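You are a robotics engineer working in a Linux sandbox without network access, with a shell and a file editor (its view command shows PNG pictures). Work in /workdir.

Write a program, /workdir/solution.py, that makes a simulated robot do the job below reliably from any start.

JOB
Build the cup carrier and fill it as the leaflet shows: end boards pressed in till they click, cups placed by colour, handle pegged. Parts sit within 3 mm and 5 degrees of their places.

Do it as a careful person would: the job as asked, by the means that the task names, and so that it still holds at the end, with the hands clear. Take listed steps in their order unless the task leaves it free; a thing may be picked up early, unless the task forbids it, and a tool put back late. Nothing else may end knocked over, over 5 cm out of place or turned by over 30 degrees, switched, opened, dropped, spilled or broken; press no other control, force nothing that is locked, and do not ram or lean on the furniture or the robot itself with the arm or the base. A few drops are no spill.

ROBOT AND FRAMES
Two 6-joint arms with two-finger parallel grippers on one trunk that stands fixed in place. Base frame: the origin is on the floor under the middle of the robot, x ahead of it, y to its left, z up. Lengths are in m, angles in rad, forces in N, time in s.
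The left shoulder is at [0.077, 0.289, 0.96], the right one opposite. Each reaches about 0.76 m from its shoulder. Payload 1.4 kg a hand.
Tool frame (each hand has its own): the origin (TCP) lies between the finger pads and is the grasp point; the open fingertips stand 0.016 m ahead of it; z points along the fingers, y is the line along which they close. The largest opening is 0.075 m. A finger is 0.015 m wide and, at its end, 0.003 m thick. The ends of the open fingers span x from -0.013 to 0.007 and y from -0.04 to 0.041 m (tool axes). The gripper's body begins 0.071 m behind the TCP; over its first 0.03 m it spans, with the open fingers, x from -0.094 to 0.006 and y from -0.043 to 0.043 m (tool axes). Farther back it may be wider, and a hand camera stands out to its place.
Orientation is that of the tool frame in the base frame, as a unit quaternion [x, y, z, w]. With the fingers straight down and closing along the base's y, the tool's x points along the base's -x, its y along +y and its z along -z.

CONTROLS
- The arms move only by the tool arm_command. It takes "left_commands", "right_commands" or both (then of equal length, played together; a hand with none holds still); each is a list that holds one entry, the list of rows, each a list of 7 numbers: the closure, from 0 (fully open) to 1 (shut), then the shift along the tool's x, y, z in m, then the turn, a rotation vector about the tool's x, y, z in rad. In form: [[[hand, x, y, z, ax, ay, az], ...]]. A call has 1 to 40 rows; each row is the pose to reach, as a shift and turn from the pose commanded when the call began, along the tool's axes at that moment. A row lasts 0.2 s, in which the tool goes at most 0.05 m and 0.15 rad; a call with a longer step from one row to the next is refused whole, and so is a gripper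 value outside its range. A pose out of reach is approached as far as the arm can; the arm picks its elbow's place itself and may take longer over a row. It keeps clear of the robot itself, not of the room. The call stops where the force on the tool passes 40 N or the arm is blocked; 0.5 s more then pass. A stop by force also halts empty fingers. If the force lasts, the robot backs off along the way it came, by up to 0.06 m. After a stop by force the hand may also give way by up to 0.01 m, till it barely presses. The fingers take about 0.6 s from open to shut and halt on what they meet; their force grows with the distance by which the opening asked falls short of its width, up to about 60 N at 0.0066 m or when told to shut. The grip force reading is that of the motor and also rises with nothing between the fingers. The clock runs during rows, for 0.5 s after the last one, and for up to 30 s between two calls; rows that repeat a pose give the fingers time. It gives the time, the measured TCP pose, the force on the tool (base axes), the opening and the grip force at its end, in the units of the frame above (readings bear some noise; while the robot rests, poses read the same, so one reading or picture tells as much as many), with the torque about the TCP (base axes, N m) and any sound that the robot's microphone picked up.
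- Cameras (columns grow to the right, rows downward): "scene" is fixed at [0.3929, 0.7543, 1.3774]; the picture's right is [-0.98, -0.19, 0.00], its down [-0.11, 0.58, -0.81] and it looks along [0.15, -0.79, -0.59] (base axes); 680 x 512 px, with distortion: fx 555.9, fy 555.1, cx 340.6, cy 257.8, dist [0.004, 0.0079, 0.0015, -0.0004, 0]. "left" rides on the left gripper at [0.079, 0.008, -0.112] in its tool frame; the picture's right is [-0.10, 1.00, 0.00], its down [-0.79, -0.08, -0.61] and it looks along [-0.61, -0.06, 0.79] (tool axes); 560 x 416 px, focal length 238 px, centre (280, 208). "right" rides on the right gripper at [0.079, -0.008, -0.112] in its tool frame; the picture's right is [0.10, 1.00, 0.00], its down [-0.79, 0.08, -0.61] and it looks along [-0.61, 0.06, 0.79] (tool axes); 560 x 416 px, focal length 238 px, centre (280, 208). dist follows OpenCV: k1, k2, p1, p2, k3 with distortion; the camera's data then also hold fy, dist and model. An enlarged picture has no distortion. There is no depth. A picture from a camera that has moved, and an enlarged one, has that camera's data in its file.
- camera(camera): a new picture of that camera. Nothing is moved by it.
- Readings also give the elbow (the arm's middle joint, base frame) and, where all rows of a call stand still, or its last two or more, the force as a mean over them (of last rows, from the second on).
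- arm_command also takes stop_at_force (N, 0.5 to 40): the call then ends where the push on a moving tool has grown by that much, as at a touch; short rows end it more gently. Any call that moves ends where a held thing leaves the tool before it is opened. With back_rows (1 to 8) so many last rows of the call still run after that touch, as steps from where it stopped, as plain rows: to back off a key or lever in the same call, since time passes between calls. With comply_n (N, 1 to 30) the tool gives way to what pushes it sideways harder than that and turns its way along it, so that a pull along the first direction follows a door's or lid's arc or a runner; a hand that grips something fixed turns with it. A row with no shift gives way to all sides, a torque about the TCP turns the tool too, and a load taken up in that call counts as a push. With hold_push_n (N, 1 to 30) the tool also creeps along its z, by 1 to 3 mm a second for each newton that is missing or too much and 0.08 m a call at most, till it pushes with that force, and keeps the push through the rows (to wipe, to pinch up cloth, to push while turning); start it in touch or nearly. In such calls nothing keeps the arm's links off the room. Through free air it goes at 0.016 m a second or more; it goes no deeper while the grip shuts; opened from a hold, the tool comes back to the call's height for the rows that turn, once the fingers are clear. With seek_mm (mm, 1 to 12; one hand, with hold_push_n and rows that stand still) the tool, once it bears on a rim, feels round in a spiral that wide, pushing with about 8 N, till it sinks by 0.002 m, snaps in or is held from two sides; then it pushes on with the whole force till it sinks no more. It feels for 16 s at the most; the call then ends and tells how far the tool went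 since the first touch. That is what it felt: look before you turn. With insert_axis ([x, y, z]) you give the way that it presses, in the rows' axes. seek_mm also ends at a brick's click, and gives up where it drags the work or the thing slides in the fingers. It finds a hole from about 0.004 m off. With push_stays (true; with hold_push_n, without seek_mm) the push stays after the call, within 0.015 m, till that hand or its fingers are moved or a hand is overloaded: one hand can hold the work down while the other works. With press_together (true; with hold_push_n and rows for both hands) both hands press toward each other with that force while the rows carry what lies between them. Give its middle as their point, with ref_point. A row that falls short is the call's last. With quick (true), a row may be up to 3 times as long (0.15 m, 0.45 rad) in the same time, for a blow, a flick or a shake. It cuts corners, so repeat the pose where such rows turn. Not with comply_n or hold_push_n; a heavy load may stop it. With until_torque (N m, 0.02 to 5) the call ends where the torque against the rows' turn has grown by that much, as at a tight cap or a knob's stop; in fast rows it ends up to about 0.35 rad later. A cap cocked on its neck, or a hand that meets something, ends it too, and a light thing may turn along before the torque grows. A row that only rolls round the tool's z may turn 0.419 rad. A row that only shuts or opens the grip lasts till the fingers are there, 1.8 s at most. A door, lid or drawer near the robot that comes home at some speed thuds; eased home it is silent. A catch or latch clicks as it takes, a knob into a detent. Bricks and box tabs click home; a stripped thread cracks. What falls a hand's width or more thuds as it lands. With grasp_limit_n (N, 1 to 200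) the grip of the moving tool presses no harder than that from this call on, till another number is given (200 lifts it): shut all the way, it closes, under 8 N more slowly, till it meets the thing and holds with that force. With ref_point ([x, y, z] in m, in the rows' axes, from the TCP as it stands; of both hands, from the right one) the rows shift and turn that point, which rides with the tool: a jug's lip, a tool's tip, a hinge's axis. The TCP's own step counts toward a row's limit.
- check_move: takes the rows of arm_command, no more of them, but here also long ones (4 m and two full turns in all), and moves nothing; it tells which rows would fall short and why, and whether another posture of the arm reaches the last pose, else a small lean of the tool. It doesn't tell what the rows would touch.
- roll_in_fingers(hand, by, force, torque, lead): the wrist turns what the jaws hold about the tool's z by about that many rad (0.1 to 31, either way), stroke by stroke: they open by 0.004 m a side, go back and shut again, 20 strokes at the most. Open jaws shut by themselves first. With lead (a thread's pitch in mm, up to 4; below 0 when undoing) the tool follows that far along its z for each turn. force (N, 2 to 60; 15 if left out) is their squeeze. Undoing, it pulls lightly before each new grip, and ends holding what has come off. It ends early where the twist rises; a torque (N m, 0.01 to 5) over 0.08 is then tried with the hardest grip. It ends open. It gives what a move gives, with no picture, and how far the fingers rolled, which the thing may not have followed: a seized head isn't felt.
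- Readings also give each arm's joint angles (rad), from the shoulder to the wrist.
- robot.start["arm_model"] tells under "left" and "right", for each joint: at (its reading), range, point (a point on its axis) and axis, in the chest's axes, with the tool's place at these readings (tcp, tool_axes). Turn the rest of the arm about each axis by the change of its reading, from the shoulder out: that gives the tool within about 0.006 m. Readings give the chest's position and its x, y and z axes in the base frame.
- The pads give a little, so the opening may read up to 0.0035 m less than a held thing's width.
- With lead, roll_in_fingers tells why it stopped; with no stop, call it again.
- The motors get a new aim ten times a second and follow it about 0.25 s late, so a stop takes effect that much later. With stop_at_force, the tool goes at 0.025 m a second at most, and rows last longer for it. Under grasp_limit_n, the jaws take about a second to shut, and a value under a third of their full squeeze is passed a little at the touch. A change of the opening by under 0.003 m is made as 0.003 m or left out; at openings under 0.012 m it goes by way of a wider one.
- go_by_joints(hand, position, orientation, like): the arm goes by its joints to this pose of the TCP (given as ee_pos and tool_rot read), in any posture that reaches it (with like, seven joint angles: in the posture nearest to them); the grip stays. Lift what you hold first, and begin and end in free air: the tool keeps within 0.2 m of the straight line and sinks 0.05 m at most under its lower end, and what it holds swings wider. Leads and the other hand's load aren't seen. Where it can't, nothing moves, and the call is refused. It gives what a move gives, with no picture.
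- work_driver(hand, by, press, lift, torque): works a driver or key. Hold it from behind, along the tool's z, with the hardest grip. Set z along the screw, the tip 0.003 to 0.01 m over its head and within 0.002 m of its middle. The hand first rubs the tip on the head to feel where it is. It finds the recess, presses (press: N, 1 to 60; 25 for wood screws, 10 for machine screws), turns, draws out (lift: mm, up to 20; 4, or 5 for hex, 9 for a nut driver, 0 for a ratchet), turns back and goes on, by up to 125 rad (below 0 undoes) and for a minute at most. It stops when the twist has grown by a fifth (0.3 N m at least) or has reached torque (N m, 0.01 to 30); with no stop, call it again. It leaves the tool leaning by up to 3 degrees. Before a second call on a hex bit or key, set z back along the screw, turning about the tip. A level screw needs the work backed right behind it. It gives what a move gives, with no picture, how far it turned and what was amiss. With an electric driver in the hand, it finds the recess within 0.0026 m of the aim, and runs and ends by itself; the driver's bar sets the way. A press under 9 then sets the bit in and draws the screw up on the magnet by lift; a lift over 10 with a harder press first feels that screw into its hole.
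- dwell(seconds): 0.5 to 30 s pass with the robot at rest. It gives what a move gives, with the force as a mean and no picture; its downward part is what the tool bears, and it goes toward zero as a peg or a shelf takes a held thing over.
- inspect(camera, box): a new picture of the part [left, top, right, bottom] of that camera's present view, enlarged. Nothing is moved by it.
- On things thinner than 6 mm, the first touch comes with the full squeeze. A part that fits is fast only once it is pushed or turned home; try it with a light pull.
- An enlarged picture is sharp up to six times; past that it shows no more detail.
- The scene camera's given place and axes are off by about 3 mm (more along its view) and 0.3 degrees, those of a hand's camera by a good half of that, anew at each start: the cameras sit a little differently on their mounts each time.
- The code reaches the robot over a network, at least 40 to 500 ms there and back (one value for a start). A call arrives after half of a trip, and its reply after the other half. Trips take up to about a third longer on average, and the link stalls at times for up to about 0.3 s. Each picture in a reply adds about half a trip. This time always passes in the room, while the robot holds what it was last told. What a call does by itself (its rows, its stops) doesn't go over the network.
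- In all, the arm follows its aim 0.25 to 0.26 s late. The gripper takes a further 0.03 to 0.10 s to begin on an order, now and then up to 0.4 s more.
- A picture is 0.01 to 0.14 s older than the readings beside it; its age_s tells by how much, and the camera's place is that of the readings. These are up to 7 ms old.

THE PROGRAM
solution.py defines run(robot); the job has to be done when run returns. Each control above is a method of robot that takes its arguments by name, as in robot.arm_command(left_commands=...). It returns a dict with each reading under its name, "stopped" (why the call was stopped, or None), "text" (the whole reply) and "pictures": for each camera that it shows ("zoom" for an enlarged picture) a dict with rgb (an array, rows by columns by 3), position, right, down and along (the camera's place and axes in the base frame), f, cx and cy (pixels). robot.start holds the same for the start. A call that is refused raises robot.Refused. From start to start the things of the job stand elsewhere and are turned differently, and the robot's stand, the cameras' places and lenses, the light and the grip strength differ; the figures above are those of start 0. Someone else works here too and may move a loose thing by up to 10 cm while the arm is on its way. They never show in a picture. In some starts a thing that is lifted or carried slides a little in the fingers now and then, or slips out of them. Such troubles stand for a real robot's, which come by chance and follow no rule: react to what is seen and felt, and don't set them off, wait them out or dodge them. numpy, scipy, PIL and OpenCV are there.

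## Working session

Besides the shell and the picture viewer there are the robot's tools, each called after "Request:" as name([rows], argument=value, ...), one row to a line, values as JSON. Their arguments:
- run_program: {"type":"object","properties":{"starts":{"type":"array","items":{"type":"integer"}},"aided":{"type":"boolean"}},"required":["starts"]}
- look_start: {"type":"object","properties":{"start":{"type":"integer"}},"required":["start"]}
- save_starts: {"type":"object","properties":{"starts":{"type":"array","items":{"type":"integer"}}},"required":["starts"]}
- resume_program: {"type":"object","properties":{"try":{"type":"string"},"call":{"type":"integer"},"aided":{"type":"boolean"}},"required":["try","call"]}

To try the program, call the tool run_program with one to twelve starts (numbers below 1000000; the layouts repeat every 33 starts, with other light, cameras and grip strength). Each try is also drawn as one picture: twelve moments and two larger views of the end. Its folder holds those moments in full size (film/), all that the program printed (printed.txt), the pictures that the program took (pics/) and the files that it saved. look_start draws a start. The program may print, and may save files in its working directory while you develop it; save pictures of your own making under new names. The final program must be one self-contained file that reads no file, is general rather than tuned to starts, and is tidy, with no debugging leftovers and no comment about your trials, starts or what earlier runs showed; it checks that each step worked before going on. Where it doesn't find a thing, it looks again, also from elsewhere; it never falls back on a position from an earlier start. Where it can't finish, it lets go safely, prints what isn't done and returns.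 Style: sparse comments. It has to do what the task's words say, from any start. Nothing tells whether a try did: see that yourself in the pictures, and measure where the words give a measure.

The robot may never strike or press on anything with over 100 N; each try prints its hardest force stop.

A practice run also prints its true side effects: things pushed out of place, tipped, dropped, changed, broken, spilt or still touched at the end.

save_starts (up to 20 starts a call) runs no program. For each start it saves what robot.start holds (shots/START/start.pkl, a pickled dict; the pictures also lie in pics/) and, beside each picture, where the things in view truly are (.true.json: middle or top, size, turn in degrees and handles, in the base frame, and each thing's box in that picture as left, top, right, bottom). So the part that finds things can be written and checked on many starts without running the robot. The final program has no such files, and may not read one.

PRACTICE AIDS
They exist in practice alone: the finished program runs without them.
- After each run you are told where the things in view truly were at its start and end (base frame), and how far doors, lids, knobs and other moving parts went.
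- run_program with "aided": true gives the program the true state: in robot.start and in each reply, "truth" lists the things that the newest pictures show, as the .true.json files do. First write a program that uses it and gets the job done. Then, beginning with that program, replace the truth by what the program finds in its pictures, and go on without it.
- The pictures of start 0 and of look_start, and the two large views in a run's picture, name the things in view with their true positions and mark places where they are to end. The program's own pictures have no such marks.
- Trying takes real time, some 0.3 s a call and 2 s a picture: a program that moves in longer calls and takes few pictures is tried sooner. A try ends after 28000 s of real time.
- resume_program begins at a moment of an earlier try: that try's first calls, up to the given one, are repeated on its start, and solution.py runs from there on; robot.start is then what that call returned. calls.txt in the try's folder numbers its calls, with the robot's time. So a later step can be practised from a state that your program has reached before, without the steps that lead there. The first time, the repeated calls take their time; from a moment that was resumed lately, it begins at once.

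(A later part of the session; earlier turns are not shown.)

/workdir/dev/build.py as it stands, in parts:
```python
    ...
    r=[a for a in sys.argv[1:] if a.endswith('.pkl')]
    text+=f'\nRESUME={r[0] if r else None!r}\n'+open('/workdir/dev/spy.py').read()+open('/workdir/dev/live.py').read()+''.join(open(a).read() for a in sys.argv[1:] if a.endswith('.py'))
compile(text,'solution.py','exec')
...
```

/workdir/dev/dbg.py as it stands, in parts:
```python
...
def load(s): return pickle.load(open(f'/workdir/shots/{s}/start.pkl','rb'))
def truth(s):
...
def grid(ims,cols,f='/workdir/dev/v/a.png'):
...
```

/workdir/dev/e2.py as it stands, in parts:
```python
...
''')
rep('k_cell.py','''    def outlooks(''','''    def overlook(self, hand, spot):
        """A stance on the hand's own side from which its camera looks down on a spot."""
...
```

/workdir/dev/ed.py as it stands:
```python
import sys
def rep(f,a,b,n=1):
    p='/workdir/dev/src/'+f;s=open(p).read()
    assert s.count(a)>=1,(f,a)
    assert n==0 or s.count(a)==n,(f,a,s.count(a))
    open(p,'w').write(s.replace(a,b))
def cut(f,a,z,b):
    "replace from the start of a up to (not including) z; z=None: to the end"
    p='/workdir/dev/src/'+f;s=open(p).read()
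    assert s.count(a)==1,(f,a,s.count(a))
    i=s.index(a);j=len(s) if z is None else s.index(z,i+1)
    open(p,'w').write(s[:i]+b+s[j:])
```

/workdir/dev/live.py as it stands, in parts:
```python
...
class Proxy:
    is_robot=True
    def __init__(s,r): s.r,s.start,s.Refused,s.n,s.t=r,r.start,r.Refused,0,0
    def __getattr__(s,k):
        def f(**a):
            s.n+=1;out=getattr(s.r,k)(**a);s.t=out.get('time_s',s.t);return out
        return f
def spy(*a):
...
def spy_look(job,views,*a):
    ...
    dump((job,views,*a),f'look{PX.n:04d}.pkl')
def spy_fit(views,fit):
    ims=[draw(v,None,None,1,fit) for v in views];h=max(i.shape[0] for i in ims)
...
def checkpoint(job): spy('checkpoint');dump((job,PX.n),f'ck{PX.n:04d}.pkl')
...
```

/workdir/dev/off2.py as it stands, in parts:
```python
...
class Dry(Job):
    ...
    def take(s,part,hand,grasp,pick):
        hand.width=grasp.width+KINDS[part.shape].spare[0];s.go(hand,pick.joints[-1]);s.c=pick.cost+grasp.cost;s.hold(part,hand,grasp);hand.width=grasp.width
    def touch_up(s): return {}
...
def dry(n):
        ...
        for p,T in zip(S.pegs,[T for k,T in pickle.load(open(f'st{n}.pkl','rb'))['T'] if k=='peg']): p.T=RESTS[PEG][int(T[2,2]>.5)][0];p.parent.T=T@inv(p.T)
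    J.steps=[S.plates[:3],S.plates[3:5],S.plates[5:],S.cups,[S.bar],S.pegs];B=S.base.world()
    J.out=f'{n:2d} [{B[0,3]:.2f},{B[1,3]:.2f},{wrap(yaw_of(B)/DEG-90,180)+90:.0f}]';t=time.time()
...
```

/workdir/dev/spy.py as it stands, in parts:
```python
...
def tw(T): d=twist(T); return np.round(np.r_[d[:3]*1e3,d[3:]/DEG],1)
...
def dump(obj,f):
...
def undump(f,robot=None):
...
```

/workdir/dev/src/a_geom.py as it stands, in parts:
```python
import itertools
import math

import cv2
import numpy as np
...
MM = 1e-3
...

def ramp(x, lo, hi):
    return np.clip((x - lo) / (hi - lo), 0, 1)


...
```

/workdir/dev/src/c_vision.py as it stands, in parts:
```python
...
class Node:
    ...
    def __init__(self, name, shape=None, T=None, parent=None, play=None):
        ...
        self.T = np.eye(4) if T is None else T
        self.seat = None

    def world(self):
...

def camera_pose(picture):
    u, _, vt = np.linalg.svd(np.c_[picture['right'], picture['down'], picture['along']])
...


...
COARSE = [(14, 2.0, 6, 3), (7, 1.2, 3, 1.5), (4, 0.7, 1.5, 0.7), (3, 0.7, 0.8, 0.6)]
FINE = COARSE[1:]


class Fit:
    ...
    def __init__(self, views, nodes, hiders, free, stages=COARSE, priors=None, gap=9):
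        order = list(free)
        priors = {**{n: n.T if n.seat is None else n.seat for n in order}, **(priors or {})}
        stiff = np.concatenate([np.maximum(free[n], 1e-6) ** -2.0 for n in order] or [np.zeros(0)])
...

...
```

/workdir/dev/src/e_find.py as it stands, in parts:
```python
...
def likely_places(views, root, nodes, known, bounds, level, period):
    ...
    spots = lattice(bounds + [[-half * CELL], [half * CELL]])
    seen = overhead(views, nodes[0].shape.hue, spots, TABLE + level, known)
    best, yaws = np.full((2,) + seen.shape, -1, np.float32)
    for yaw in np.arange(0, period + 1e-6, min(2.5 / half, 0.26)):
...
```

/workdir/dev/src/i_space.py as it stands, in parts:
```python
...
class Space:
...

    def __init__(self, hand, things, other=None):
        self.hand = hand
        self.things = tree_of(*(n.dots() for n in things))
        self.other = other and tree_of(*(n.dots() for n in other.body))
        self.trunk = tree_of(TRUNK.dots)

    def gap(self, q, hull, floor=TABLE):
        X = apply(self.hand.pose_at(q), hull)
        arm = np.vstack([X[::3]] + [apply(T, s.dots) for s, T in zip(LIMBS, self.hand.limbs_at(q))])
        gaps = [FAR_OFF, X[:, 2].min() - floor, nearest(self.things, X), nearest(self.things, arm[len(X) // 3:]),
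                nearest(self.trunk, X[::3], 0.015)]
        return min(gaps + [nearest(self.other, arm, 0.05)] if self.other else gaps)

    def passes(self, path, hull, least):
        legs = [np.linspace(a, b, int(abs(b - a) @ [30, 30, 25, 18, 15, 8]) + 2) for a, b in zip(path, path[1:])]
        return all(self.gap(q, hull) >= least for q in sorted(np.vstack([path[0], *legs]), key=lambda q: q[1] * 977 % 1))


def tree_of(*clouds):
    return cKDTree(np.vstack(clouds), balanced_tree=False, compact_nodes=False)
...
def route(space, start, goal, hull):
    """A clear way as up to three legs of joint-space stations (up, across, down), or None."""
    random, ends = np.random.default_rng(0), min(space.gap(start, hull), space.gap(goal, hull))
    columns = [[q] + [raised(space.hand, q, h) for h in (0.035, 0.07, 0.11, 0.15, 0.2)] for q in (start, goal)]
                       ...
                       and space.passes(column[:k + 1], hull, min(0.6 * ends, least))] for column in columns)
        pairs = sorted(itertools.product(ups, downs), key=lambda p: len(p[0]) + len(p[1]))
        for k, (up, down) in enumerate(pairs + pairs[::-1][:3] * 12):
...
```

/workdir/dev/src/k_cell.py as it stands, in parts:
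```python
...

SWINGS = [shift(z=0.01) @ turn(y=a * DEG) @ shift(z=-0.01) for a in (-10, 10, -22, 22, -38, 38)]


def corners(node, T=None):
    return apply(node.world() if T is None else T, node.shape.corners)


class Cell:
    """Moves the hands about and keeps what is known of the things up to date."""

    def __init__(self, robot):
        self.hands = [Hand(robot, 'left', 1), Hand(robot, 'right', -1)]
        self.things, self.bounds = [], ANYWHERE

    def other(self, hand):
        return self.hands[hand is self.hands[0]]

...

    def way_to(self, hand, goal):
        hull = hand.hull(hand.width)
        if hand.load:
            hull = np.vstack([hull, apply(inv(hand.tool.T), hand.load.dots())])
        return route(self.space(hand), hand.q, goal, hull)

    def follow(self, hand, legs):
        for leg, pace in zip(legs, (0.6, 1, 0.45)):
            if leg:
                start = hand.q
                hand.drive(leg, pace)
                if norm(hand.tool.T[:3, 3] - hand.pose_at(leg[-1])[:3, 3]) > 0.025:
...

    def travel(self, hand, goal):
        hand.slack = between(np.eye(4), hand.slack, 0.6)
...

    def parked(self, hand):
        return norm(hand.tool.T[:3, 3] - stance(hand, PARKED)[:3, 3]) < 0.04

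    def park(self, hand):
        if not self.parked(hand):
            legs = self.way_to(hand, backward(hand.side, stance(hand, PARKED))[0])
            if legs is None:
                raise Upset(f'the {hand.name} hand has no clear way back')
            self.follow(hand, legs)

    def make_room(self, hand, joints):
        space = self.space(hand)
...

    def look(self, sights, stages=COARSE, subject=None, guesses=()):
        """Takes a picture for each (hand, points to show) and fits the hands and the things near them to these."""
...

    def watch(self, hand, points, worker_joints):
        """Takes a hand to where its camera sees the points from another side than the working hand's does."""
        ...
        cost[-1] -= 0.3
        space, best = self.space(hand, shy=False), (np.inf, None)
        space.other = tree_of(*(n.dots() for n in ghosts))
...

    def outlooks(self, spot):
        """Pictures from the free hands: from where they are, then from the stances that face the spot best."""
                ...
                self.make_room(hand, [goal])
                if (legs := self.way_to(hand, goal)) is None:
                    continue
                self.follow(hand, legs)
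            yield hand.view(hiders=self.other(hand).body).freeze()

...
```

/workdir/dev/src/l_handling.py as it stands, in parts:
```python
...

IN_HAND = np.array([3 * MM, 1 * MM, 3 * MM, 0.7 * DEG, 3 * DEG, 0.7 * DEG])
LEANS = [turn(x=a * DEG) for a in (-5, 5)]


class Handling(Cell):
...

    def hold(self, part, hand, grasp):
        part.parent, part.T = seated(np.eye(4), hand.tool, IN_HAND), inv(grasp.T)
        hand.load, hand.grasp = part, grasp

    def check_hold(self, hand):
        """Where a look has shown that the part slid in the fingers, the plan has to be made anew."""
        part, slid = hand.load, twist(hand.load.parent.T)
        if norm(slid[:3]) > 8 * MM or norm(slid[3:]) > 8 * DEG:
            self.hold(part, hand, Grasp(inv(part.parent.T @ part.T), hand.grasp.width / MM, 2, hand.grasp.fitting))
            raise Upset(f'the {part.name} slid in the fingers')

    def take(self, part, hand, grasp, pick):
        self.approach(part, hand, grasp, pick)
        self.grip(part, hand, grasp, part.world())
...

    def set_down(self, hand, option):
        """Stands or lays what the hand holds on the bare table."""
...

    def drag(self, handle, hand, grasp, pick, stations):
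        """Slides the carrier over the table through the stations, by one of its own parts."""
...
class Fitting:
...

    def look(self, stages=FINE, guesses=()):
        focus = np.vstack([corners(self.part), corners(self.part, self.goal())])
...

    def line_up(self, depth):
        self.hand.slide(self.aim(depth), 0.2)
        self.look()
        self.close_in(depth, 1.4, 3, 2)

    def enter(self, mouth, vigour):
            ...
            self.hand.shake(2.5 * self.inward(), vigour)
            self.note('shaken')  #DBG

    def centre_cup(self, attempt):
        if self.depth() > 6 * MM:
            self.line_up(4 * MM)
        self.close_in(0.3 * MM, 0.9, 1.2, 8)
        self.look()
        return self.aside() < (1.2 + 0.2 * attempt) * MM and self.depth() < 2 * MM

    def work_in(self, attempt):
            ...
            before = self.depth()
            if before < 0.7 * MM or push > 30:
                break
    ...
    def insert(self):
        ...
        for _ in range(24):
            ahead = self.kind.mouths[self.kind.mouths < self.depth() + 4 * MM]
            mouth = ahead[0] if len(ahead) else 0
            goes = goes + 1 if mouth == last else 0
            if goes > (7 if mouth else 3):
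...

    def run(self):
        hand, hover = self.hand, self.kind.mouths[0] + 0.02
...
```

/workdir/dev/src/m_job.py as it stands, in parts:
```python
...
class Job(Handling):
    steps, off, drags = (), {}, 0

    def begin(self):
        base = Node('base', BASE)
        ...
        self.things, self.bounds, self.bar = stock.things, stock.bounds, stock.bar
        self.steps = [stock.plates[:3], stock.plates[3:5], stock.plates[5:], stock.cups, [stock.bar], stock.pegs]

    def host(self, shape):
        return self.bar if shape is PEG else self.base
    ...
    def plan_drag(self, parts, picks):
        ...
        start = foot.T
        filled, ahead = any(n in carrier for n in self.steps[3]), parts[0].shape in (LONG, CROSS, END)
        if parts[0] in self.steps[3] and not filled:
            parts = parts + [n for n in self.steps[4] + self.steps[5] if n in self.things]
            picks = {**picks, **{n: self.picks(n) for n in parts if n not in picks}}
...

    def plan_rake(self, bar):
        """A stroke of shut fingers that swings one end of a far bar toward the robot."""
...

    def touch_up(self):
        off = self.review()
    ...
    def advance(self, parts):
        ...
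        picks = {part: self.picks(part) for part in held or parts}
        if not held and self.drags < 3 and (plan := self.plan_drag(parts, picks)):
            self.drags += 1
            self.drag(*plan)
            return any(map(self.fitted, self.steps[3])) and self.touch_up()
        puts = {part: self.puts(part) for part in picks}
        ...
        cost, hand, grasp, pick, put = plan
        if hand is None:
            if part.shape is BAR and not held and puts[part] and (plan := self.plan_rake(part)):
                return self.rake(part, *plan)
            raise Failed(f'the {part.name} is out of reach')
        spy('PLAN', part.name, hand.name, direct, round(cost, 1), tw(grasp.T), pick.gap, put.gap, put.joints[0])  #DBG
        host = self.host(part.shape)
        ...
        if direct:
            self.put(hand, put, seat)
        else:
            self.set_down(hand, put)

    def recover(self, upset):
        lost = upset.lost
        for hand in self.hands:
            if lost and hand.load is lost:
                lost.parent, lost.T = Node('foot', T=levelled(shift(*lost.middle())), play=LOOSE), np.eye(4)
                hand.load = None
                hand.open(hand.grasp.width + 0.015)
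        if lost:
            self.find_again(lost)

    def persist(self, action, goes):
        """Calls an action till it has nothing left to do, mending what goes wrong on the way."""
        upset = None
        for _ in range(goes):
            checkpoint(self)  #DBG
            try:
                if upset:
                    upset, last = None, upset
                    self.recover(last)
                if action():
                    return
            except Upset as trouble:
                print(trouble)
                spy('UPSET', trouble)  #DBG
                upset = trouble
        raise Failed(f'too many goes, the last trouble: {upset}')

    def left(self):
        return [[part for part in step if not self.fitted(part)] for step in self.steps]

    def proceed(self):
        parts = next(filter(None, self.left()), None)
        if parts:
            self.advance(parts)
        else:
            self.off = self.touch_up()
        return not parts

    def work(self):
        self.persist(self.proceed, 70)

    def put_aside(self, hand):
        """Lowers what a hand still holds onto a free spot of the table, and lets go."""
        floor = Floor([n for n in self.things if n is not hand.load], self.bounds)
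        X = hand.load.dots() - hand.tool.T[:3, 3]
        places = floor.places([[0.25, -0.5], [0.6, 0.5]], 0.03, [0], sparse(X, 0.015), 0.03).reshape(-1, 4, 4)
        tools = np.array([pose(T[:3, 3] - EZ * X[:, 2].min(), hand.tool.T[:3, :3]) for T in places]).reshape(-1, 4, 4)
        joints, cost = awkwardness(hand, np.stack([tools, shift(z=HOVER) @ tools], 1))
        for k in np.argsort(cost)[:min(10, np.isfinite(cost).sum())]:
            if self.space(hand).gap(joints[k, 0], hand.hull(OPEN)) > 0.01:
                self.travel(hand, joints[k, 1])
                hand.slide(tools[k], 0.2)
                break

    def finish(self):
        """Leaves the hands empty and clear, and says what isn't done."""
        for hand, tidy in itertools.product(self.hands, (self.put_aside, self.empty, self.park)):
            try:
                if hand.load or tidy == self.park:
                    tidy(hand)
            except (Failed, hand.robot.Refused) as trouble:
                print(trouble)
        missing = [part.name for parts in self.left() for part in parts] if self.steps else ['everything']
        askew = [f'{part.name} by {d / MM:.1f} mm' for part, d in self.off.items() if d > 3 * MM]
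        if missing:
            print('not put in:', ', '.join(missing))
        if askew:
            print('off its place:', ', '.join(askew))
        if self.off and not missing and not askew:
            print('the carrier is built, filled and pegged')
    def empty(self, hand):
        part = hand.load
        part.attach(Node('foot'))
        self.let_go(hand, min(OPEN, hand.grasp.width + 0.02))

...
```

View /workdir/dev/v/a.png

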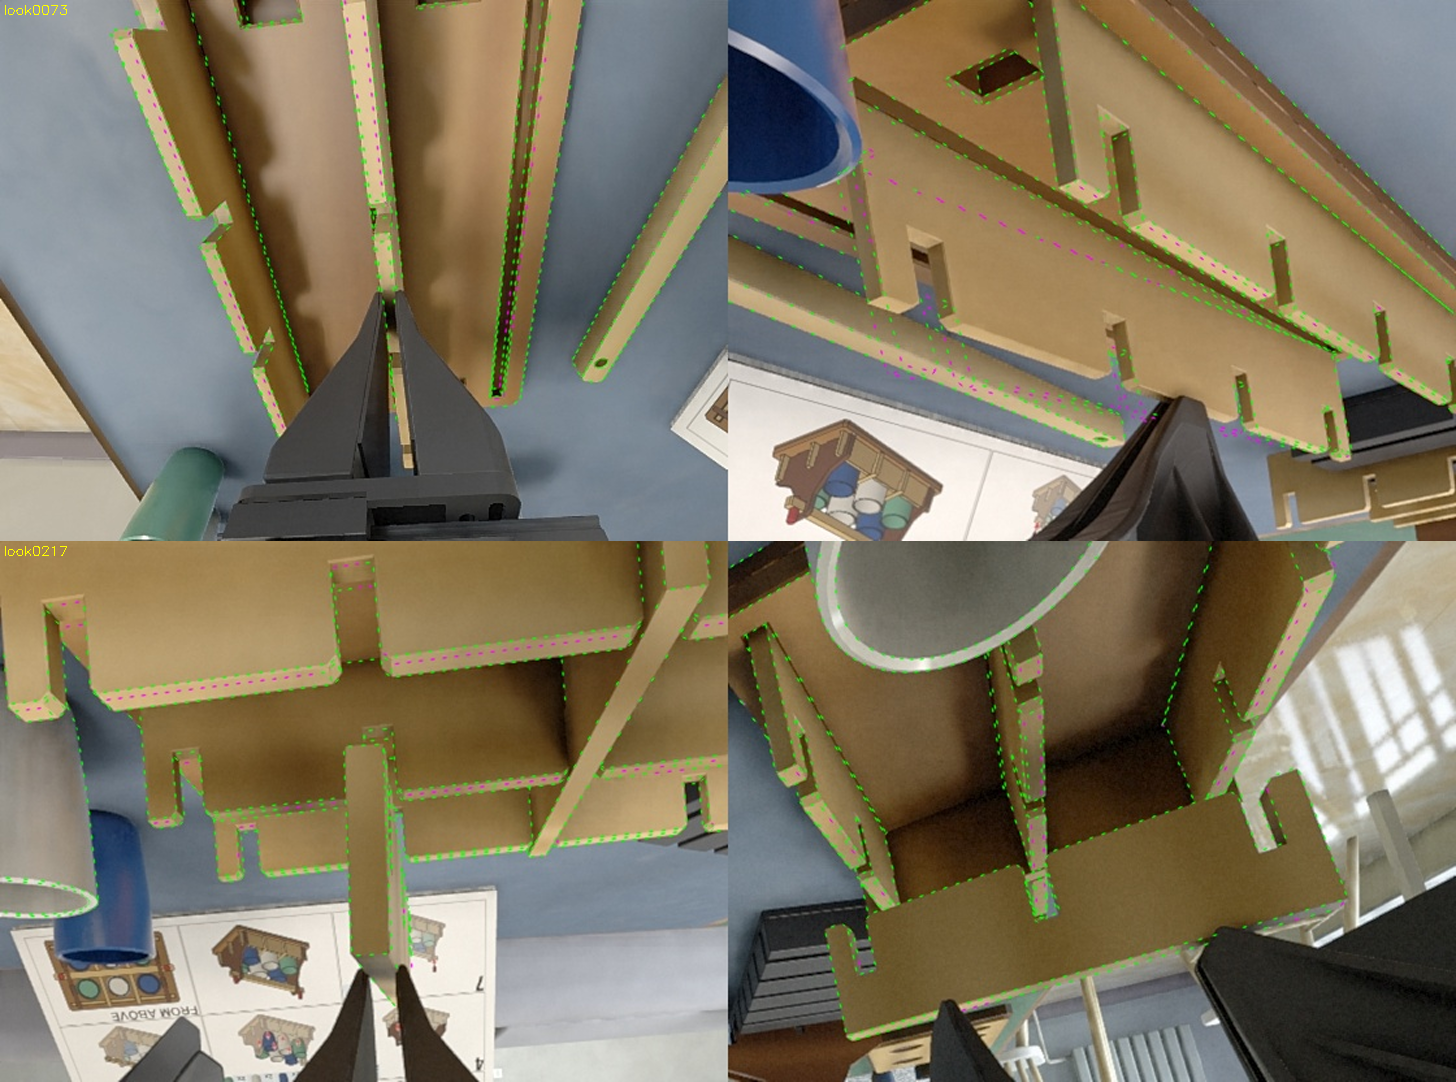

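```bash
cd /workdir/dev
cat > e1.py <<'E'
from ed import *
rep('c_vision.py','FINE = COARSE[1:]\n','FINE, WIDE = COARSE[1:], [(26, 3.2, 11, 5)] + COARSE\n')
cut('k_cell.py','SWINGS = ','\n\n\ndef corners','''SLIPS = [shift(z=(10 + z) * MM) @ turn(y=a * DEG) @ shift(z=-10 * MM) for a in (0, -7, 7, -18, 18, -35, 35) for z in (0, 13)]
IN_PLANE = np.array([1, 0, 1, 0, 1, 0])
SLIPPING = np.array([6 * MM, 1 * MM, 6 * MM, 0.7 * DEG, 6 * DEG, 0.7 * DEG])''')
cut('k_cell.py','    def way_to(','    def follow(','''    def way_to(self, hand, goal):
        hull, space = hand.hull(hand.width), self.space(hand)
        if hand.load:
            hull = np.vstack([hull, apply(inv(hand.tool.T), hand.load.dots())])
        legs = route(space, hand.q, goal, hull)
        if legs is None and (apart := space.apart(hand.q, hull)) < 0.01:
            space.shyness += apart - 0.01
            legs = route(space, hand.q, goal, hull)
        return legs

''')
cut('k_cell.py','    def look(self','    def watch(','''    def look(self, sights, subject, guesses=()):
        """Takes a picture for each (hand, points to show) and fits the hands and the things near them to these."""
        views = [hand.view(focus, self.other(hand).body) for hand, focus in sights]
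        spy_look(self, views, sights, subject, guesses)  #DBG
        return self.match(views, sights, subject, guesses)

    def match(self, views, sights, subject, guesses):
        centre = np.vstack([focus for _, focus in sights]).mean(0)
        nodes = [n for n in self.things if n.shape is not LEAFLET and norm(n.middle() - centre) < n.shape.radius + 0.12]
        free = {m: m.play for n in nodes + [hand.tool for hand, _ in sights] for m in n.chain() if m.play is not None}
        before = {n: n.T for n in free}
        priors = {n: T for n, T in before.items() if n.seat is None}
        held = any(hand.load is subject for hand in self.hands)

        def attempt(start, stages):
            settle(start)
            fit = Fit(views, nodes, self.things, free, stages, priors)
            shares = [fit.support(nodes, view)[0] for view in views]
            merit = np.mean(shares) + 0.5 * fit.support([subject])[0] - 2e-4 * fit.cost
            return merit, min(shares), fit, {n: n.T for n in free}

        tries = [attempt(before, FINE), attempt(before, COARSE)]
        if max(tries, key=first)[1] < 0.7 or max(tries, key=first)[2].support([subject])[0] < 0.55:
            tries.append(attempt(before, WIDE))
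        _, _, fit, poses = max(tries, key=first)
        settle(poses)
        share = fit.support([subject])[0]
        if held and share < max(0.55, subject.share - 0.05):
            guesses = SLIPS
        if self.reconsider(views, subject, guesses, held, share):
            _, _, fit, poses = attempt({n: n.T for n in free}, FINE)
        spy('look', [round(v.zoom, 1) for v in views], [round(fit.support(nodes, v)[0], 2) for v in views], round(fit.cost), *[tw(inv(before[h.tool]) @ h.tool.T) for h, _ in sights], [round(t[0], 2) for t in tries], round(share, 2), [round(fit.support([subject], v)[0], 2) for v in views])  #DBG
        spy_fit(self, views, fit, subject)  #DBG
        subject.share = fit.support([subject])[0]
        for node in nodes:
            family = self.family(node)
            if node is family[0] and node.shape not in (RACK, STAND) and node.chain()[-1].name == 'foot':
                astray = fit.support(family)[1] > 15 and evidence(views, family, self.things, fit) < 0.25
            else:
                astray = node is subject and fit.support([node])[1] > 15 and subject.share < 0.3
            if astray:
                settle(before)
                raise Upset(f'the {node.name} is not where it was', None if held and node is subject else node)
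        for hand in self.hands:
            hand.trust()
        return fit

    def reconsider(self, views, part, guesses, held, share):
        """Tries other ways in which a part may sit in its seat or in the fingers; tells whether one is better."""
        seat, tries = part.parent, [(share + 0.04, part.parent.T)]
        for guess in guesses:
            seat.T = seat.seat @ guess
            fit = Fit(views, [part], self.things, {seat: SLIPPING if held else seat.play}, COARSE, held and {seat: seat.T})
            share, count = fit.support([part])
            tries.append((share * (count > 15), seat.T))
        seat.T = max(tries, key=first)[1]
        better = seat.T is not tries[0][1]
        if better and held:
            seat.seat = untwist(twist(seat.T) * IN_PLANE)
        if better: spy('reconsidered', tw(tries[0][1]), tw(seat.T), [round(t[0], 2) for t in tries])  #DBG
        return better

''')
cut('k_cell.py','        space, best = self.space(hand, shy=False)','    def outlooks(','''        space, choices = self.space(hand, shy=False), []
        space.other = tree_of(*(n.dots() for n in ghosts))
        for k in [k for k in np.argsort(cost) if margin[k] > 0.1][:500]:
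            if len(choices) > 5 and cost[k] > min(choices)[0]:
                break
            if space.gap(joints[k], hull) > 0.02:
                hand.tool.T = tools[k]
                choices.append((cost[k] + 4 - 4 * hand.lens.sees(points, self.things + ghosts[:7], 6 * MM).mean(), k))
        hand.refresh()
        for _, k in sorted(choices)[:8]:
            spy('watch', round(_, 1), k, sight[k])  #DBG
            if k == len(tools) - 1 or self.try_travel(hand, joints[k]):
                return True
        self.park(hand)
        return False

''')
cut('k_cell.py','    def travel(','    def parked(','''    def try_travel(self, hand, goal):
        legs = self.way_to(hand, goal)
        if legs is not None:
            spy('travel', hand.name, [len(leg) for leg in legs])  #DBG
            self.follow(hand, legs)
        return legs is not None

    def travel(self, hand, goal):
        hand.slack = between(np.eye(4), hand.slack, 0.6)
        hand.refresh()
        if not self.try_travel(hand, goal):
            self.park(self.other(hand))
            if not self.try_travel(hand, goal):
                raise Upset(f'the {hand.name} hand has no clear way')

''')
cut('k_cell.py','    def park(','    def make_room(','''    def park(self, hand):
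        if not self.parked(hand) and not self.try_travel(hand, backward(hand.side, stance(hand, PARKED))[0]):
            raise Upset(f'the {hand.name} hand has no clear way back')

''')
rep('k_cell.py','''                if (legs := self.way_to(hand, goal)) is None:
                    continue
                self.follow(hand, legs)
''','''                if not self.try_travel(hand, goal):
                    continue
''')
rep('c_vision.py','        self.seat = None\n','        self.seat, self.share = None, 1.0\n')
rep('c_vision.py','**(priors or {})}','**(priors or {})}')
rep('a_geom.py','def ramp(','def first(items):\n    return items[0]\n\n\ndef ramp(')
cut('i_space.py','    def __init__(self, hand, things','    def passes(','''    def __init__(self, hand, things, other=None):
        self.hand, self.shyness = hand, 0.05
        self.things = tree_of(*(n.dots() for n in things))
        self.other = other and tree_of(*(n.dots() for n in other.body))
        self.trunk = tree_of(TRUNK.dots)

    def arm(self, q):
        return np.vstack([apply(T, s.dots) for s, T in zip(LIMBS, self.hand.limbs_at(q))])

    def apart(self, q, hull):
        """How much farther from the other arm this one is than it has to be."""
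        return nearest(self.other, np.vstack([apply(self.hand.pose_at(q), hull[::3]), self.arm(q)]), self.shyness)

    def gap(self, q, hull, floor=TABLE):
        X = apply(self.hand.pose_at(q), hull)
        return min(X[:, 2].min() - floor, nearest(self.things, X), nearest(self.things, self.arm(q)),
                   nearest(self.trunk, X[::3], 0.015), self.apart(q, hull) if self.other else FAR_OFF)

''')
cut('i_space.py','    random, ends =','        pairs = sorted','''    random, gaps = np.random.default_rng(0), [space.gap(q, hull) for q in (start, goal)]
    columns = [[q] + [raised(space.hand, q, h) for h in (0.035, 0.07, 0.11, 0.15, 0.2)] for q in (start, goal)]
    for least in (0.025, 0.015, 0.008):
        if space.passes([start, goal], hull, least if min(gaps) > least else 0.012):
            return [], [goal], []
        ups, downs = ([column[:k + 1] for k, q in enumerate(column) if space.gap(q, hull) >= least
                       and space.passes(column[:k + 1], hull, min(0.6 * gap, gap - 2 * MM, least))]
                      for column, gap in zip(columns, gaps))
''')
rep('e_find.py','''    seen = overhead(views, nodes[0].shape.hue, spots, TABLE + level, known)
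''','''    hue = nodes[0].shape.hue
    seen = overhead(views, hue, spots, TABLE + level,
                    [n for n in known if n.shape.hue == hue or corners(n)[:, 2].max() > TABLE + level])
''')
s=open('src/k_cell.py').read()
a=s.index('def corners');b=s.index('class Cell')
fn=s[a:b];open('src/k_cell.py','w').write(s[:a]+s[b:])
rep('c_vision.py','def camera_pose(',fn+'def camera_pose(')
E
python e1.py; sed -i 's/def spy_fit(views,fit):/def spy_fit(job,views,fit,subject):/' live.py; grep -n "\.look(" src/*.py
```

```text
src/l_handling.py:14:        self.look([(hand, np.vstack([corners(part) + 0.06 * d for d in (EX, EY, -EX, -EY)]))], subject=part)
src/l_handling.py:16:        self.look([(hand, corners(part))], subject=part)
src/l_handling.py:59:        self.look([(hand, np.vstack([corners(part), corners(part, option.part)]))], subject=part)
src/l_handling.py:69:        self.look([(hand, corners(part))], subject=part)
src/l_handling.py:90:        self.look([(hand, corners(self.family(handle)[0]))], subject=handle, guesses=LEANS[:2 * (handle.shape is LONG)])
src/l_handling.py:98:        self.look([(hand, corners(bar))], subject=bar)
src/l_handling.py:171:        self.cell.look([(hand, focus) for hand in hands], stages, self.part, guesses)
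src/l_handling.py:187:        self.look()
src/l_handling.py:203:        self.look()
src/l_handling.py:218:                self.look()
src/l_handling.py:221:        self.look()
src/l_handling.py:224:            self.look()
src/l_handling.py:239:        self.look()
src/l_handling.py:270:        self.look(COARSE, LEANS[:2 * (self.part.shape is LONG)])
src/l_handling.py:277:        self.look()
src/l_handling.py:284:        self.look(COARSE)
src/m_job.py:178:        self.look([(hand, np.vstack([corners(n) for n in carrier])) for hand in hands], subject=self.base)
```

```bash
cd /workdir/dev; cat > e2.py <<'E'
from ed import *
rep('k_cell.py','''            tries.append((share * (count > 15), seat.T))
''','''            tries.append((share * (count > 15 and (not held or has_slid(inv(seat.seat) @ seat.T, 5))), seat.T))
''')
rep('k_cell.py','''class Cell:''','''def has_slid(T, least):
    """Whether a pose differs from none by more than so many mm or degrees."""
    return max(norm(twist(T)[:3]) / MM, norm(twist(T)[3:]) / DEG) > least


class Cell:''')
rep('l_handling.py','''IN_HAND = np.array([3 * MM, 1 * MM, 3 * MM, 0.7 * DEG, 3 * DEG, 0.7 * DEG])
''','''IN_HAND = np.array([3 * MM, 1 * MM, 3 * MM, 0.7 * DEG, 3 * DEG, 0.7 * DEG])
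CUP_IN_HAND = np.array([2 * MM, 1 * MM, 2 * MM, 0.4 * DEG, 0.4 * DEG, 0.4 * DEG])
''')
rep('l_handling.py',', subject=part)',', part)',0)
rep('l_handling.py',', subject=bar)',', bar)')
rep('l_handling.py','subject=handle, guesses=LEANS','handle, LEANS')
rep('m_job.py','subject=self.base','self.base')
cut('l_handling.py','    def hold(','    def take(','''    def hold(self, part, hand, grasp):
        off = twist(inv(hand.tool.T) @ part.world() @ grasp.T) * IN_PLANE
        part.parent = seated(untwist(off), hand.tool, CUP_IN_HAND if KINDS[part.shape] is CUP else IN_HAND)
        part.T, part.share, hand.load, hand.grasp = inv(grasp.T), 1.0, part, grasp

    def check_hold(self, hand):
        """Where a look has shown that the part slid in the fingers, the plan has to be made anew."""
        part, slid = hand.load, untwist(twist(hand.load.parent.T) * IN_PLANE)
        if has_slid(slid, 8):
            self.hold(part, hand, Grasp(inv(slid @ part.T), hand.grasp.width / MM, 2, hand.grasp.fitting))
            raise Upset(f'the {part.name} slid in the fingers')

''')
cut('l_handling.py','    def set_down(','    def drag(','''    def lower(self, hand, option):
        """Brings what the hand holds down onto the bare table."""
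        part = hand.load
        self.make_room(hand, option.joints[[0, -1]])
        self.travel(hand, option.joints[-1])
        self.look([(hand, np.vstack([corners(part), corners(part, option.part)]))], part)
        self.check_hold(hand)
        for height in (0.015, 0.002):
            hand.slide(shift(z=height) @ option.part @ inv(part.world()) @ hand.tool.T, 0.2, free=height > 0.01)
        hand.press(-3.5 * EZ)

    def set_down(self, hand, option):
        part = hand.load
        self.lower(hand, option)
        heading = math.atan2(*part.world()[1::-1, 2]) if part.shape is PEG else yaw_of(option.part)
        part.parent = Node('foot', T=flat(*part.world()[:2, 3], heading), play=LOOSE)
        part.T = RESTS[part.shape][0][0]
        self.let_go(hand, hand.grasp.width + KINDS[part.shape].spare[0])
        self.look([(hand, corners(part))], part)

    def shift_grip(self, hand, option, grasp):
        """Stands a board on the table and, with the fingers kept close round it, takes a new hold on it."""
        part = hand.load
        self.lower(hand, option)
        stand = levelled(part.world())
        hand.relax()
        hand.open(grasp.width + 4 * MM)
        for _ in range(2):
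            hand.slide(stand @ grasp.T, 0.15)
        hand.shut(KINDS[part.shape].squeeze)
        part.parent, part.T = None, stand
        self.hold(part, hand, grasp)
        hand.slide(shift(z=HOVER) @ hand.tool.T, free=False)

''')
rep('l_handling.py','''    def look(self, stages=FINE, guesses=()):''','''    def look(self, guesses=()):''')
rep('l_handling.py','for hand in hands], stages, self.part, guesses)','for hand in hands], self.part, guesses)')
rep('l_handling.py','self.look(COARSE, LEANS','self.look(LEANS')
rep('l_handling.py','''    def line_up(self, depth):
''','''    def line_up(self, depth):
        if self.aside() > 0.025:
            raise Upset(f'the {self.part.name} has strayed from its seat')
''')
rep('l_handling.py','''            self.note('shaken')  #DBG
''','''            self.note('shaken')  #DBG
        if self.part.shape in (BAR, PEG):
            self.look()

    def next_mouth(self):
        """The opening that the part has yet to enter, or 0; a peg sticks as soon as its tip is in."""
        lead = 0.5 * MM if self.part.shape is PEG and self.aside() < 1.8 * MM else 4 * MM
        return max([0, *self.kind.mouths[self.kind.mouths < self.depth() + lead]])
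''')
rep('l_handling.py','''            ahead = self.kind.mouths[self.kind.mouths < self.depth() + 4 * MM]
            mouth = ahead[0] if len(ahead) else 0
''','''            mouth = self.next_mouth()
''')
rep('l_handling.py','''            if before < 0.7 * MM or push > 30:''','''            if before < 0.7 * MM or push > (30 if before < 0.019 else 18):''')
cut('l_handling.py','    def run(self):',None,'''    def work(self):
        hand, sag = self.hand, self.hand.sag
        self.watch(self.kind.mouths[0] if hand.load else 0)
        self.look()
        if hand.load:
            self.cell.check_hold(hand)
        for _ in range(4):
            if not hand.load:
                if self.sits():
                    break
                self.grip_again()
            if not self.insert():
                raise Upset(f'the {self.part.name} does not go in')
            hand.sag = (sag + hand.sag) / 2
            self.release()

    def run(self):
        """After a trouble the part is left where it is if it is well in, and else drawn out again."""
        hand, hover = self.hand, self.kind.mouths[0] + 0.02
        self.cell.travel(hand, hand.joints_for(self.aim(hover))[0])
        hand.heard = ''
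        try:
            self.work()
        except Upset as upset:
            if hand.load and upset.lost is not hand.load:
                if self.depth() < self.kind.mouths[-1] - 6 * MM and self.aside() < 5 * MM:
                    self.release()
                elif self.depth() < hover - 8 * MM:
                    hand.slide(pose((self.depth() - hover) * self.inward()) @ hand.tool.T, 0.2, free=False)
            raise
''')
E
python e2.py; grep -n "depth() < self.kind.mouths" src/l_handling.py
```

```text
331:                if self.depth() < self.kind.mouths[-1] - 6 * MM and self.aside() < 5 * MM:
```

```bash
cd /workdir/dev; cat > e3.py <<'E'
from ed import *
rep('a_geom.py','import math\n','import math\nfrom collections import Counter\n')
cut('m_job.py','    steps, off, drags','    def begin(','''    def __init__(self, robot):
        super().__init__(robot)
        self.steps, self.off, self.drags = [], {}, 0
        self.troubles, self.mends = Counter(), Counter()

''')
rep('m_job.py','''stock.cups, [stock.bar], stock.pegs]
''','''stock.cups, [stock.bar], stock.pegs]
        self.cups, self.pegs = stock.cups, stock.pegs
''')
rep('m_job.py','for n in self.steps[3]), parts','for n in self.cups), parts')
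rep('m_job.py','''        if parts[0] in self.steps[3] and not filled:
            parts = parts + [n for n in self.steps[4] + self.steps[5] if n in self.things]''','''        if parts[0] in self.cups and not filled:
            parts = parts + [n for n in (self.bar, *self.pegs) if n in self.things]''')
rep('m_job.py','''    def plan_rake(''','''    def plan_shift(self, hand, puts):
        """A spot at which a board that is held badly can be stood, and the proper grasp to take it with there."""
        part = hand.load
        grasps = [g for g in KINDS[part.shape].grasps if g.width == hand.grasp.width]
        grasp = min(grasps, key=lambda g: ((hand, g) not in puts) + norm(twist(inv(g.T) @ hand.grasp.T) * [1, 1, 1, 0.1, 0.1, 0.1]))
        floor, space = Floor([n for n in self.things if n is not part], self.bounds), self.space(hand, shy=False)
        places = floor.places([[0.22, -0.52], [0.62, 0.53]], 0.03, np.arange(0, 360, 15) * DEG, sparse(part.shape.dots, 0.015), 0.015)
        joints, costs = awkwardness(hand, np.hstack([strokes(part.shape, places, g, False) for g in (grasp, hand.grasp)]))
        costs += 3 * norm(places[:, :3, 3] - part.middle(), axis=1)
        for k in np.argsort(costs)[:min(200, np.isfinite(costs).sum())]:
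            if min(space.gap(q, hand.hull(grasp.width + 0.01)) for q in joints[k]) > 0.008:
                return Option(places[k], joints[k, joints.shape[1] // 2:], costs[k]), grasp
        raise Failed(f'there is no room to take a new hold on the {part.name}')

    def plan_rake(''')
cut('m_job.py','    def touch_up(','        if not held and self.drags','''    def mend(self, off):
        """Sets right one of the parts that are off their places; tells whether there was one to try."""
        for part in off:
            part = self.pegs[0] if part is self.bar and self.fitted(self.pegs[0]) else part
            if self.mends[part] < 3:
                self.mends[part] += 1
                self.set_right(part)
                return True
        return False

    def touch_up(self):
        while True:
            self.off = self.review()
            if not self.mend([n for n in self.off if self.off[n] > KINDS[n.shape].leeway + 0.3 * MM]):
                return

    def renew_hold(self, hand):
        part = hand.load
        if part.shape in (LONG, CROSS, END):
            return self.shift_grip(hand, *self.plan_shift(hand, self.puts(part)))
        *_, option = self.plan_relay(part, self.picks(part), self.puts(part))
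        return self.set_down(hand, option) if option else self.put_aside(hand)

    def advance(self, parts):
        """Does the next thing that brings one of these parts nearer to its seat."""
        held = [hand.load for hand in self.hands if hand.load]
        if not any(part in self.things for part in parts):
            self.find_again(parts[0])
        parts = [part for part in parts if part in self.things]
        picks = {part: self.picks(part) for part in held or parts}
''')
rep('m_job.py','''            return any(map(self.fitted, self.steps[3])) and self.touch_up()''','''            return any(map(self.fitted, self.cups)) and self.touch_up()''')
rep('m_job.py','''        if hand is None:
            if part.shape is BAR and not held and puts[part] and (plan := self.plan_rake(part)):
''','''        if hand is None:
            if held:
                return self.renew_hold(next(iter(picks[part]))[0])
            if part.shape is BAR and puts[part] and (plan := self.plan_rake(part)):
''')
rep('m_job.py','''            self.put(hand, put, seat)
''','''            self.put(hand, put, seat)
            if part in self.cups and all(map(self.fitted, self.cups)):
                self.touch_up()
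''')
cut('m_job.py','    def recover(','    def put_aside(','''    def recover(self, upset):
        """Looks for what is lost; where the same trouble keeps coming, a held part is taken anew."""
        key = str(upset), sum(map(len, self.left()))
        self.troubles[key] += 1
        if self.troubles[key] > 6:
            raise Failed(f'{upset}, time and again')
        for hand in self.hands:
            if upset.lost and hand.load is upset.lost:
                self.empty(hand)
            elif hand.load and self.troubles[key] in (2, 4):
                self.renew_hold(hand)
            elif hand.load and self.troubles[key] == 5:
                upset.lost = hand.load
                self.put_aside(hand)
        if upset.lost:
            self.find_again(upset.lost)

    def left(self):
        return [[part for part in step if not self.fitted(part)] for step in self.steps]

    def proceed(self):
        """Does one more thing; tells whether that was the last."""
        raised = [n for n in self.family(self.base)[1:] if -(misfit(n) @ KINDS[n.shape].way).mean() > 2.5 * MM]
        if not any(hand.load for hand in self.hands) and self.mend(raised):
            return False
        if parts := next(filter(None, self.left()), None):
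            self.advance(parts)
        else:
            self.touch_up()
        return not parts

    def work(self):
        upset = None
        for _ in range(90):
            checkpoint(self)  #DBG
            try:
                if upset:
                    upset, last = None, upset
                    self.recover(last)
                if self.proceed():
                    return
            except Upset as trouble:
                print(trouble)
                spy('UPSET', trouble)  #DBG
                upset = trouble
        raise Failed('it takes too many goes')

''')
rep('m_job.py','''                hand.slide(tools[k], 0.2)
                break
''','''                hand.slide(tools[k], 0.2)
                break
        self.empty(hand)
''')
rep('m_job.py','''        part.attach(Node('foot'))
''','''        part.parent, part.T = Node('foot', T=levelled(shift(*part.middle())), play=LOOSE), np.eye(4)
''')
E
python e3.py
python - <<'E'
s=open('/workdir/dev/live.py').read()
s=s.replace("s.t=out.get('time_s',s.t);return out","s.t=out.get('time_s',s.t);s.truth=(s.truth+[out['truth']])[-2:] if 'truth' in out and k in('camera','inspect') else s.truth;return out")
s=s.replace("    is_robot=True\n","    is_robot=True;truth=[]\n")
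s=s.replace("def spy_fit(job,views,fit,subject):\n","def spy_fit(job,views,fit,subject):\n    with open('truth.pkl','ab') as f: pickle.dump(dict(n=PX.n,truth=PX.truth[-len(views):],subject=job.things.index(subject),held=[job.things.index(h.load) for h in job.hands if h.load],est=[(n.name,n.world(),n.middle(),n.chain()[-1] is job.base.parent) for n in job.things]),f)\n")
open('/workdir/dev/live.py','w').write(s)
s=open('/workdir/dev/off2.py').read()
s=s.replace("s.c=pick.cost+grasp.cost;s.hold(part,hand,grasp)","s.c=pick.cost+grasp.cost;part.T=inv(part.parent.world())@hand.tool.T@inv(grasp.T);s.hold(part,hand,grasp)")
s=s.replace("J.steps=[","J.cups,J.pegs,J.off,J.drags,J.troubles,J.mends=S.cups,S.pegs,{},0,Counter(),Counter();J.steps=[")
open('/workdir/dev/off2.py','w').write(s)
E
cat off.py; python build.py; OMP_NUM_THREADS=1 python off2.py "[5]" &
cat > t48.py <<'E'
exec(open('dbg.py').read())
ims=[]
def spy_fit(job,views,fit,subject): ims.append(draw(views[-1],None,None,1,fit))
import re
for d,n in (('022_start12',73),('022_start15',172),('022_start15',187),('022_start15',635),('022_start1',217),('022_start5',476)):
    job,views,sights,stages,subject,guesses=undump(f'../runs/{d}/look{n:04d}.pkl')
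    for x in job.things: x.share=1.
    if subject.shape.hue=='blue': subject.parent.play=CUP_IN_HAND;subject.parent.T=np.eye(4)
    t=time.time();job.match(views,sights,subject,guesses);print(d,n,tw(subject.parent.T),time.time()-t)
grid(ims,3)
E
OMP_NUM_THREADS=1 python t48.py; wait
```

```text
from dbg import *
class R0:
    def __init__(s,n): s.start=load(n)
def world(n):
    r=R0(n);H=[Hand(r,'left',1),Hand(r,'right',-1)]
    for h in H: h.q=h.goal=backward(h.side,stance(h,PARKED))[0];h.refresh()
    S=Stock.__new__(Stock);tr=truth(n);N=tnodes(tr)
    S.base=loose('base',BASE,N['base'].T);S.rack=loose('rack',RACK,N['rack'].T)
    S.plates=[Node(nm,s,parent=seated(shift(0,(k-3)*.036,.006),S.rack.parent,IN_RACK)) for k,(nm,s) in enumerate(zip('LLLXXEE',[LONG]*3+[CROSS]*2+[END]*2))]
    C=[N[k].T for k in N if k[0]=='c'];rng=np.random.default_rng(n);rng.shuffle(C)
    S.cups=[loose('c',CUPS[h],T) for T,h in zip(C,['blue','green','white']*2)]
    S.bar=loose('B',BAR,shift(z=-.008)@N['bar'].T);S.pegs=[]
    for t in tr:
        if t['name']=='handle peg':
            p=loose('p',PEG,flat(*t['centre'][:2],rng.uniform(0,7)));S.pegs.append(p)
            if not t['tilt']: p.T=shift(z=.03)
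    S.things=[S.base,S.rack,*S.plates,*S.cups,S.bar,*S.pegs]
    return H,S
if __name__=='__main__':
  for n in range(int(sys.argv[1]),33,2):
    H,S=world(n);t=time.time();out=''
    if len(sys.argv)>2: S.base.parent.T=flat(*eval(sys.argv[2]))
    free={k:list(v) for k,v in PLACES.items()}
    for p in [*S.plates,*sorted(S.cups,key=lambda c:c.shape.hue=='white'),S.bar,*S.pegs]:
        if not free[p.shape]: continue
        sp=[Space(h,[x for x in S.things if x is not p]) for h in H];B=S.base.world()
        picks=reach(sp,p.shape,[p.world()]);puts=reach(sp,p.shape,[B@T for T in free[p.shape]],True)
        b=pair(picks,puts);k=0
        if b[1]: k=int(np.argmin([norm((B@T)[:3,3]-b[4].part[:3,3]) for T in free[p.shape]]));out+=f' {p.name}{b[1].name[0]}{b[0]:<4.1f}'
        else: out+=f' {p.name}'+('-' if picks else 'P')+('-' if puts else 'Q')+'***'
        p.T=np.eye(4);p.parent=Node('s',T=free[p.shape].pop(k),parent=S.base.parent)
    print(f'{n:2d} {B[0,3]:.2f} {B[1,3]:5.2f} {wrap(yaw_of(B)/DEG-90,180)+90:4.0f}',out,round(time.time()-t),flush=True)
2262 lines
  . reconsidered [ 2.4  0.1 11.7 -1.5 -5.1 -0.3] [ 0.3 -0.4 18.9  0.5  0.  -0.1] [np.float64(0.63), np.float64(0.58), np.float64(0.77), np.float64(0.52), np.float64(0.69), np.float64(0.58), np.float64(0.77), np.float64(0.44), np.float64(0.47), np.float64(0.5), np.float64(0.47), np.float64(0.43), np.float64(0.42), np.float64(0.32), np.float64(0.37)]
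  . look [1.3, 2.8] [np.float64(0.76), np.float64(0.83)] 6 [ 0.4  2.  -0.  -0.   0.3 -0.1] [ 1.4  0.4  0.3  0.3  0.1 -0.1] [np.float64(0.96), np.float64(1.04)] 0.59 [np.float64(0.65), np.float64(0.82)]
022_start12 73 [ 0.5 -0.5 19.2  0.4 -0.1 -0. ] 0.7006580829620361
  . reconsidered [ 2.   1.   7.  -0.   1.1 -0.4] [-1.7  0.6 10.3 -0.6  3.2  0.1] [np.float64(0.7), np.float64(0.71), np.float64(0.73), np.float64(0.67), np.float64(0.71), np.float64(0.72), np.float64(0.74), np.float64(0.59), np.float64(0.61), np.float64(0.64), np.float64(0.63), np.float64(0.57), np.float64(0.57), np.float64(0.5), np.float64(0.56)]
  . look [1.3, 2.5] [np.float64(0.69), np.float64(0.81)] 30 [ 1.7  0.3 -0.7 -0.3 -0.3  0.1] [-0.7 -0.6  1.9 -0.1 -0.1  0.1] [np.float64(1.02), np.float64(1.06)] 0.66 [np.float64(0.63), np.float64(0.81)]
022_start15 172 [-1.7  0.2 11.4  0.1  3.6  0.1] 0.6091165542602539
  . reconsidered [-5.3  4.3 11.6  0.2  6.6  1. ] [-1.1  0.1 15.  -0.5  5.8  0.2] [np.float64(0.74), np.float64(0.65), np.float64(0.74), np.float64(0.0), np.float64(0.63), np.float64(0.66), np.float64(0.74), np.float64(0.55), np.float64(0.49), np.float64(0.69), np.float64(0.64), np.float64(0.51), np.float64(0.6), np.float64(0.52), np.float64(0.55)]
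  . look [1.3, 2.4] [np.float64(0.74), np.float64(0.85)] 18 [ 2.5 -0.5 -1.8  0.3  0.4  0.4] [-1.8 -0.5  1.9 -0.2  0.7  0.2] [np.float64(1.02), np.float64(1.11), np.float64(1.12)] 0.7 [np.float64(0.62), np.float64(0.85)]
022_start15 187 [-1.3  0.1 15.6 -0.5  5.8  0.2] 0.7704100608825684
  . look [4.0, 2.0] [np.float64(0.83), np.float64(0.8)] 16 [-0.3 -1.1 -0.2  0.2 -0.   0. ] [ 3.5 -3.2  2.   0.2  0.3  0. ] [np.float64(0.99), np.float64(1.24)] 0.85 [np.float64(0.85), np.float64(0.85)]
022_start15 635 [-1.4  0.2 -3.1  0.4 -0.5 -0.5] 0.8837804794311523
  . look [1.9, 2.1] [np.float64(0.76), np.float64(0.81)] 31 [ 0.3  0.5 -3.1 -0.2 -0.3  0.4] [ 0.4 -1.6 -0.7 -0.1  0.  -0. ] [np.float64(1.02), np.float64(1.19)] 0.83 [np.float64(0.83), np.float64(0.83)]
022_start1 217 [ 0.9 -0.9 11.6 -1.6  0.2  1.4] 0.6235320568084717
  . look [2.6, 3.2] [np.float64(0.79), np.float64(0.78)] 12 [ 0.2 -0.8 -0.7 -0.  -0.   0.1] [ 0.  -1.  -0.5 -0.1  0.1  0.2] [np.float64(1.11), np.float64(1.12)] 0.67 [np.float64(0.54), np.float64(0.73)]
022_start5 476 [-1.5  0.3 -1.9  0.  -0.4 -0. ] 0.7237019538879395
 5 [0.54,0.09,87] Ll2 [0.40,0.06,87] Ll2 Ll2 Xl3 Xl8 El3 El1 cr2 cr3 cr4 cr1 cr7 cr2 Br6 pr4 ~pr7 pr6 (68s)
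```

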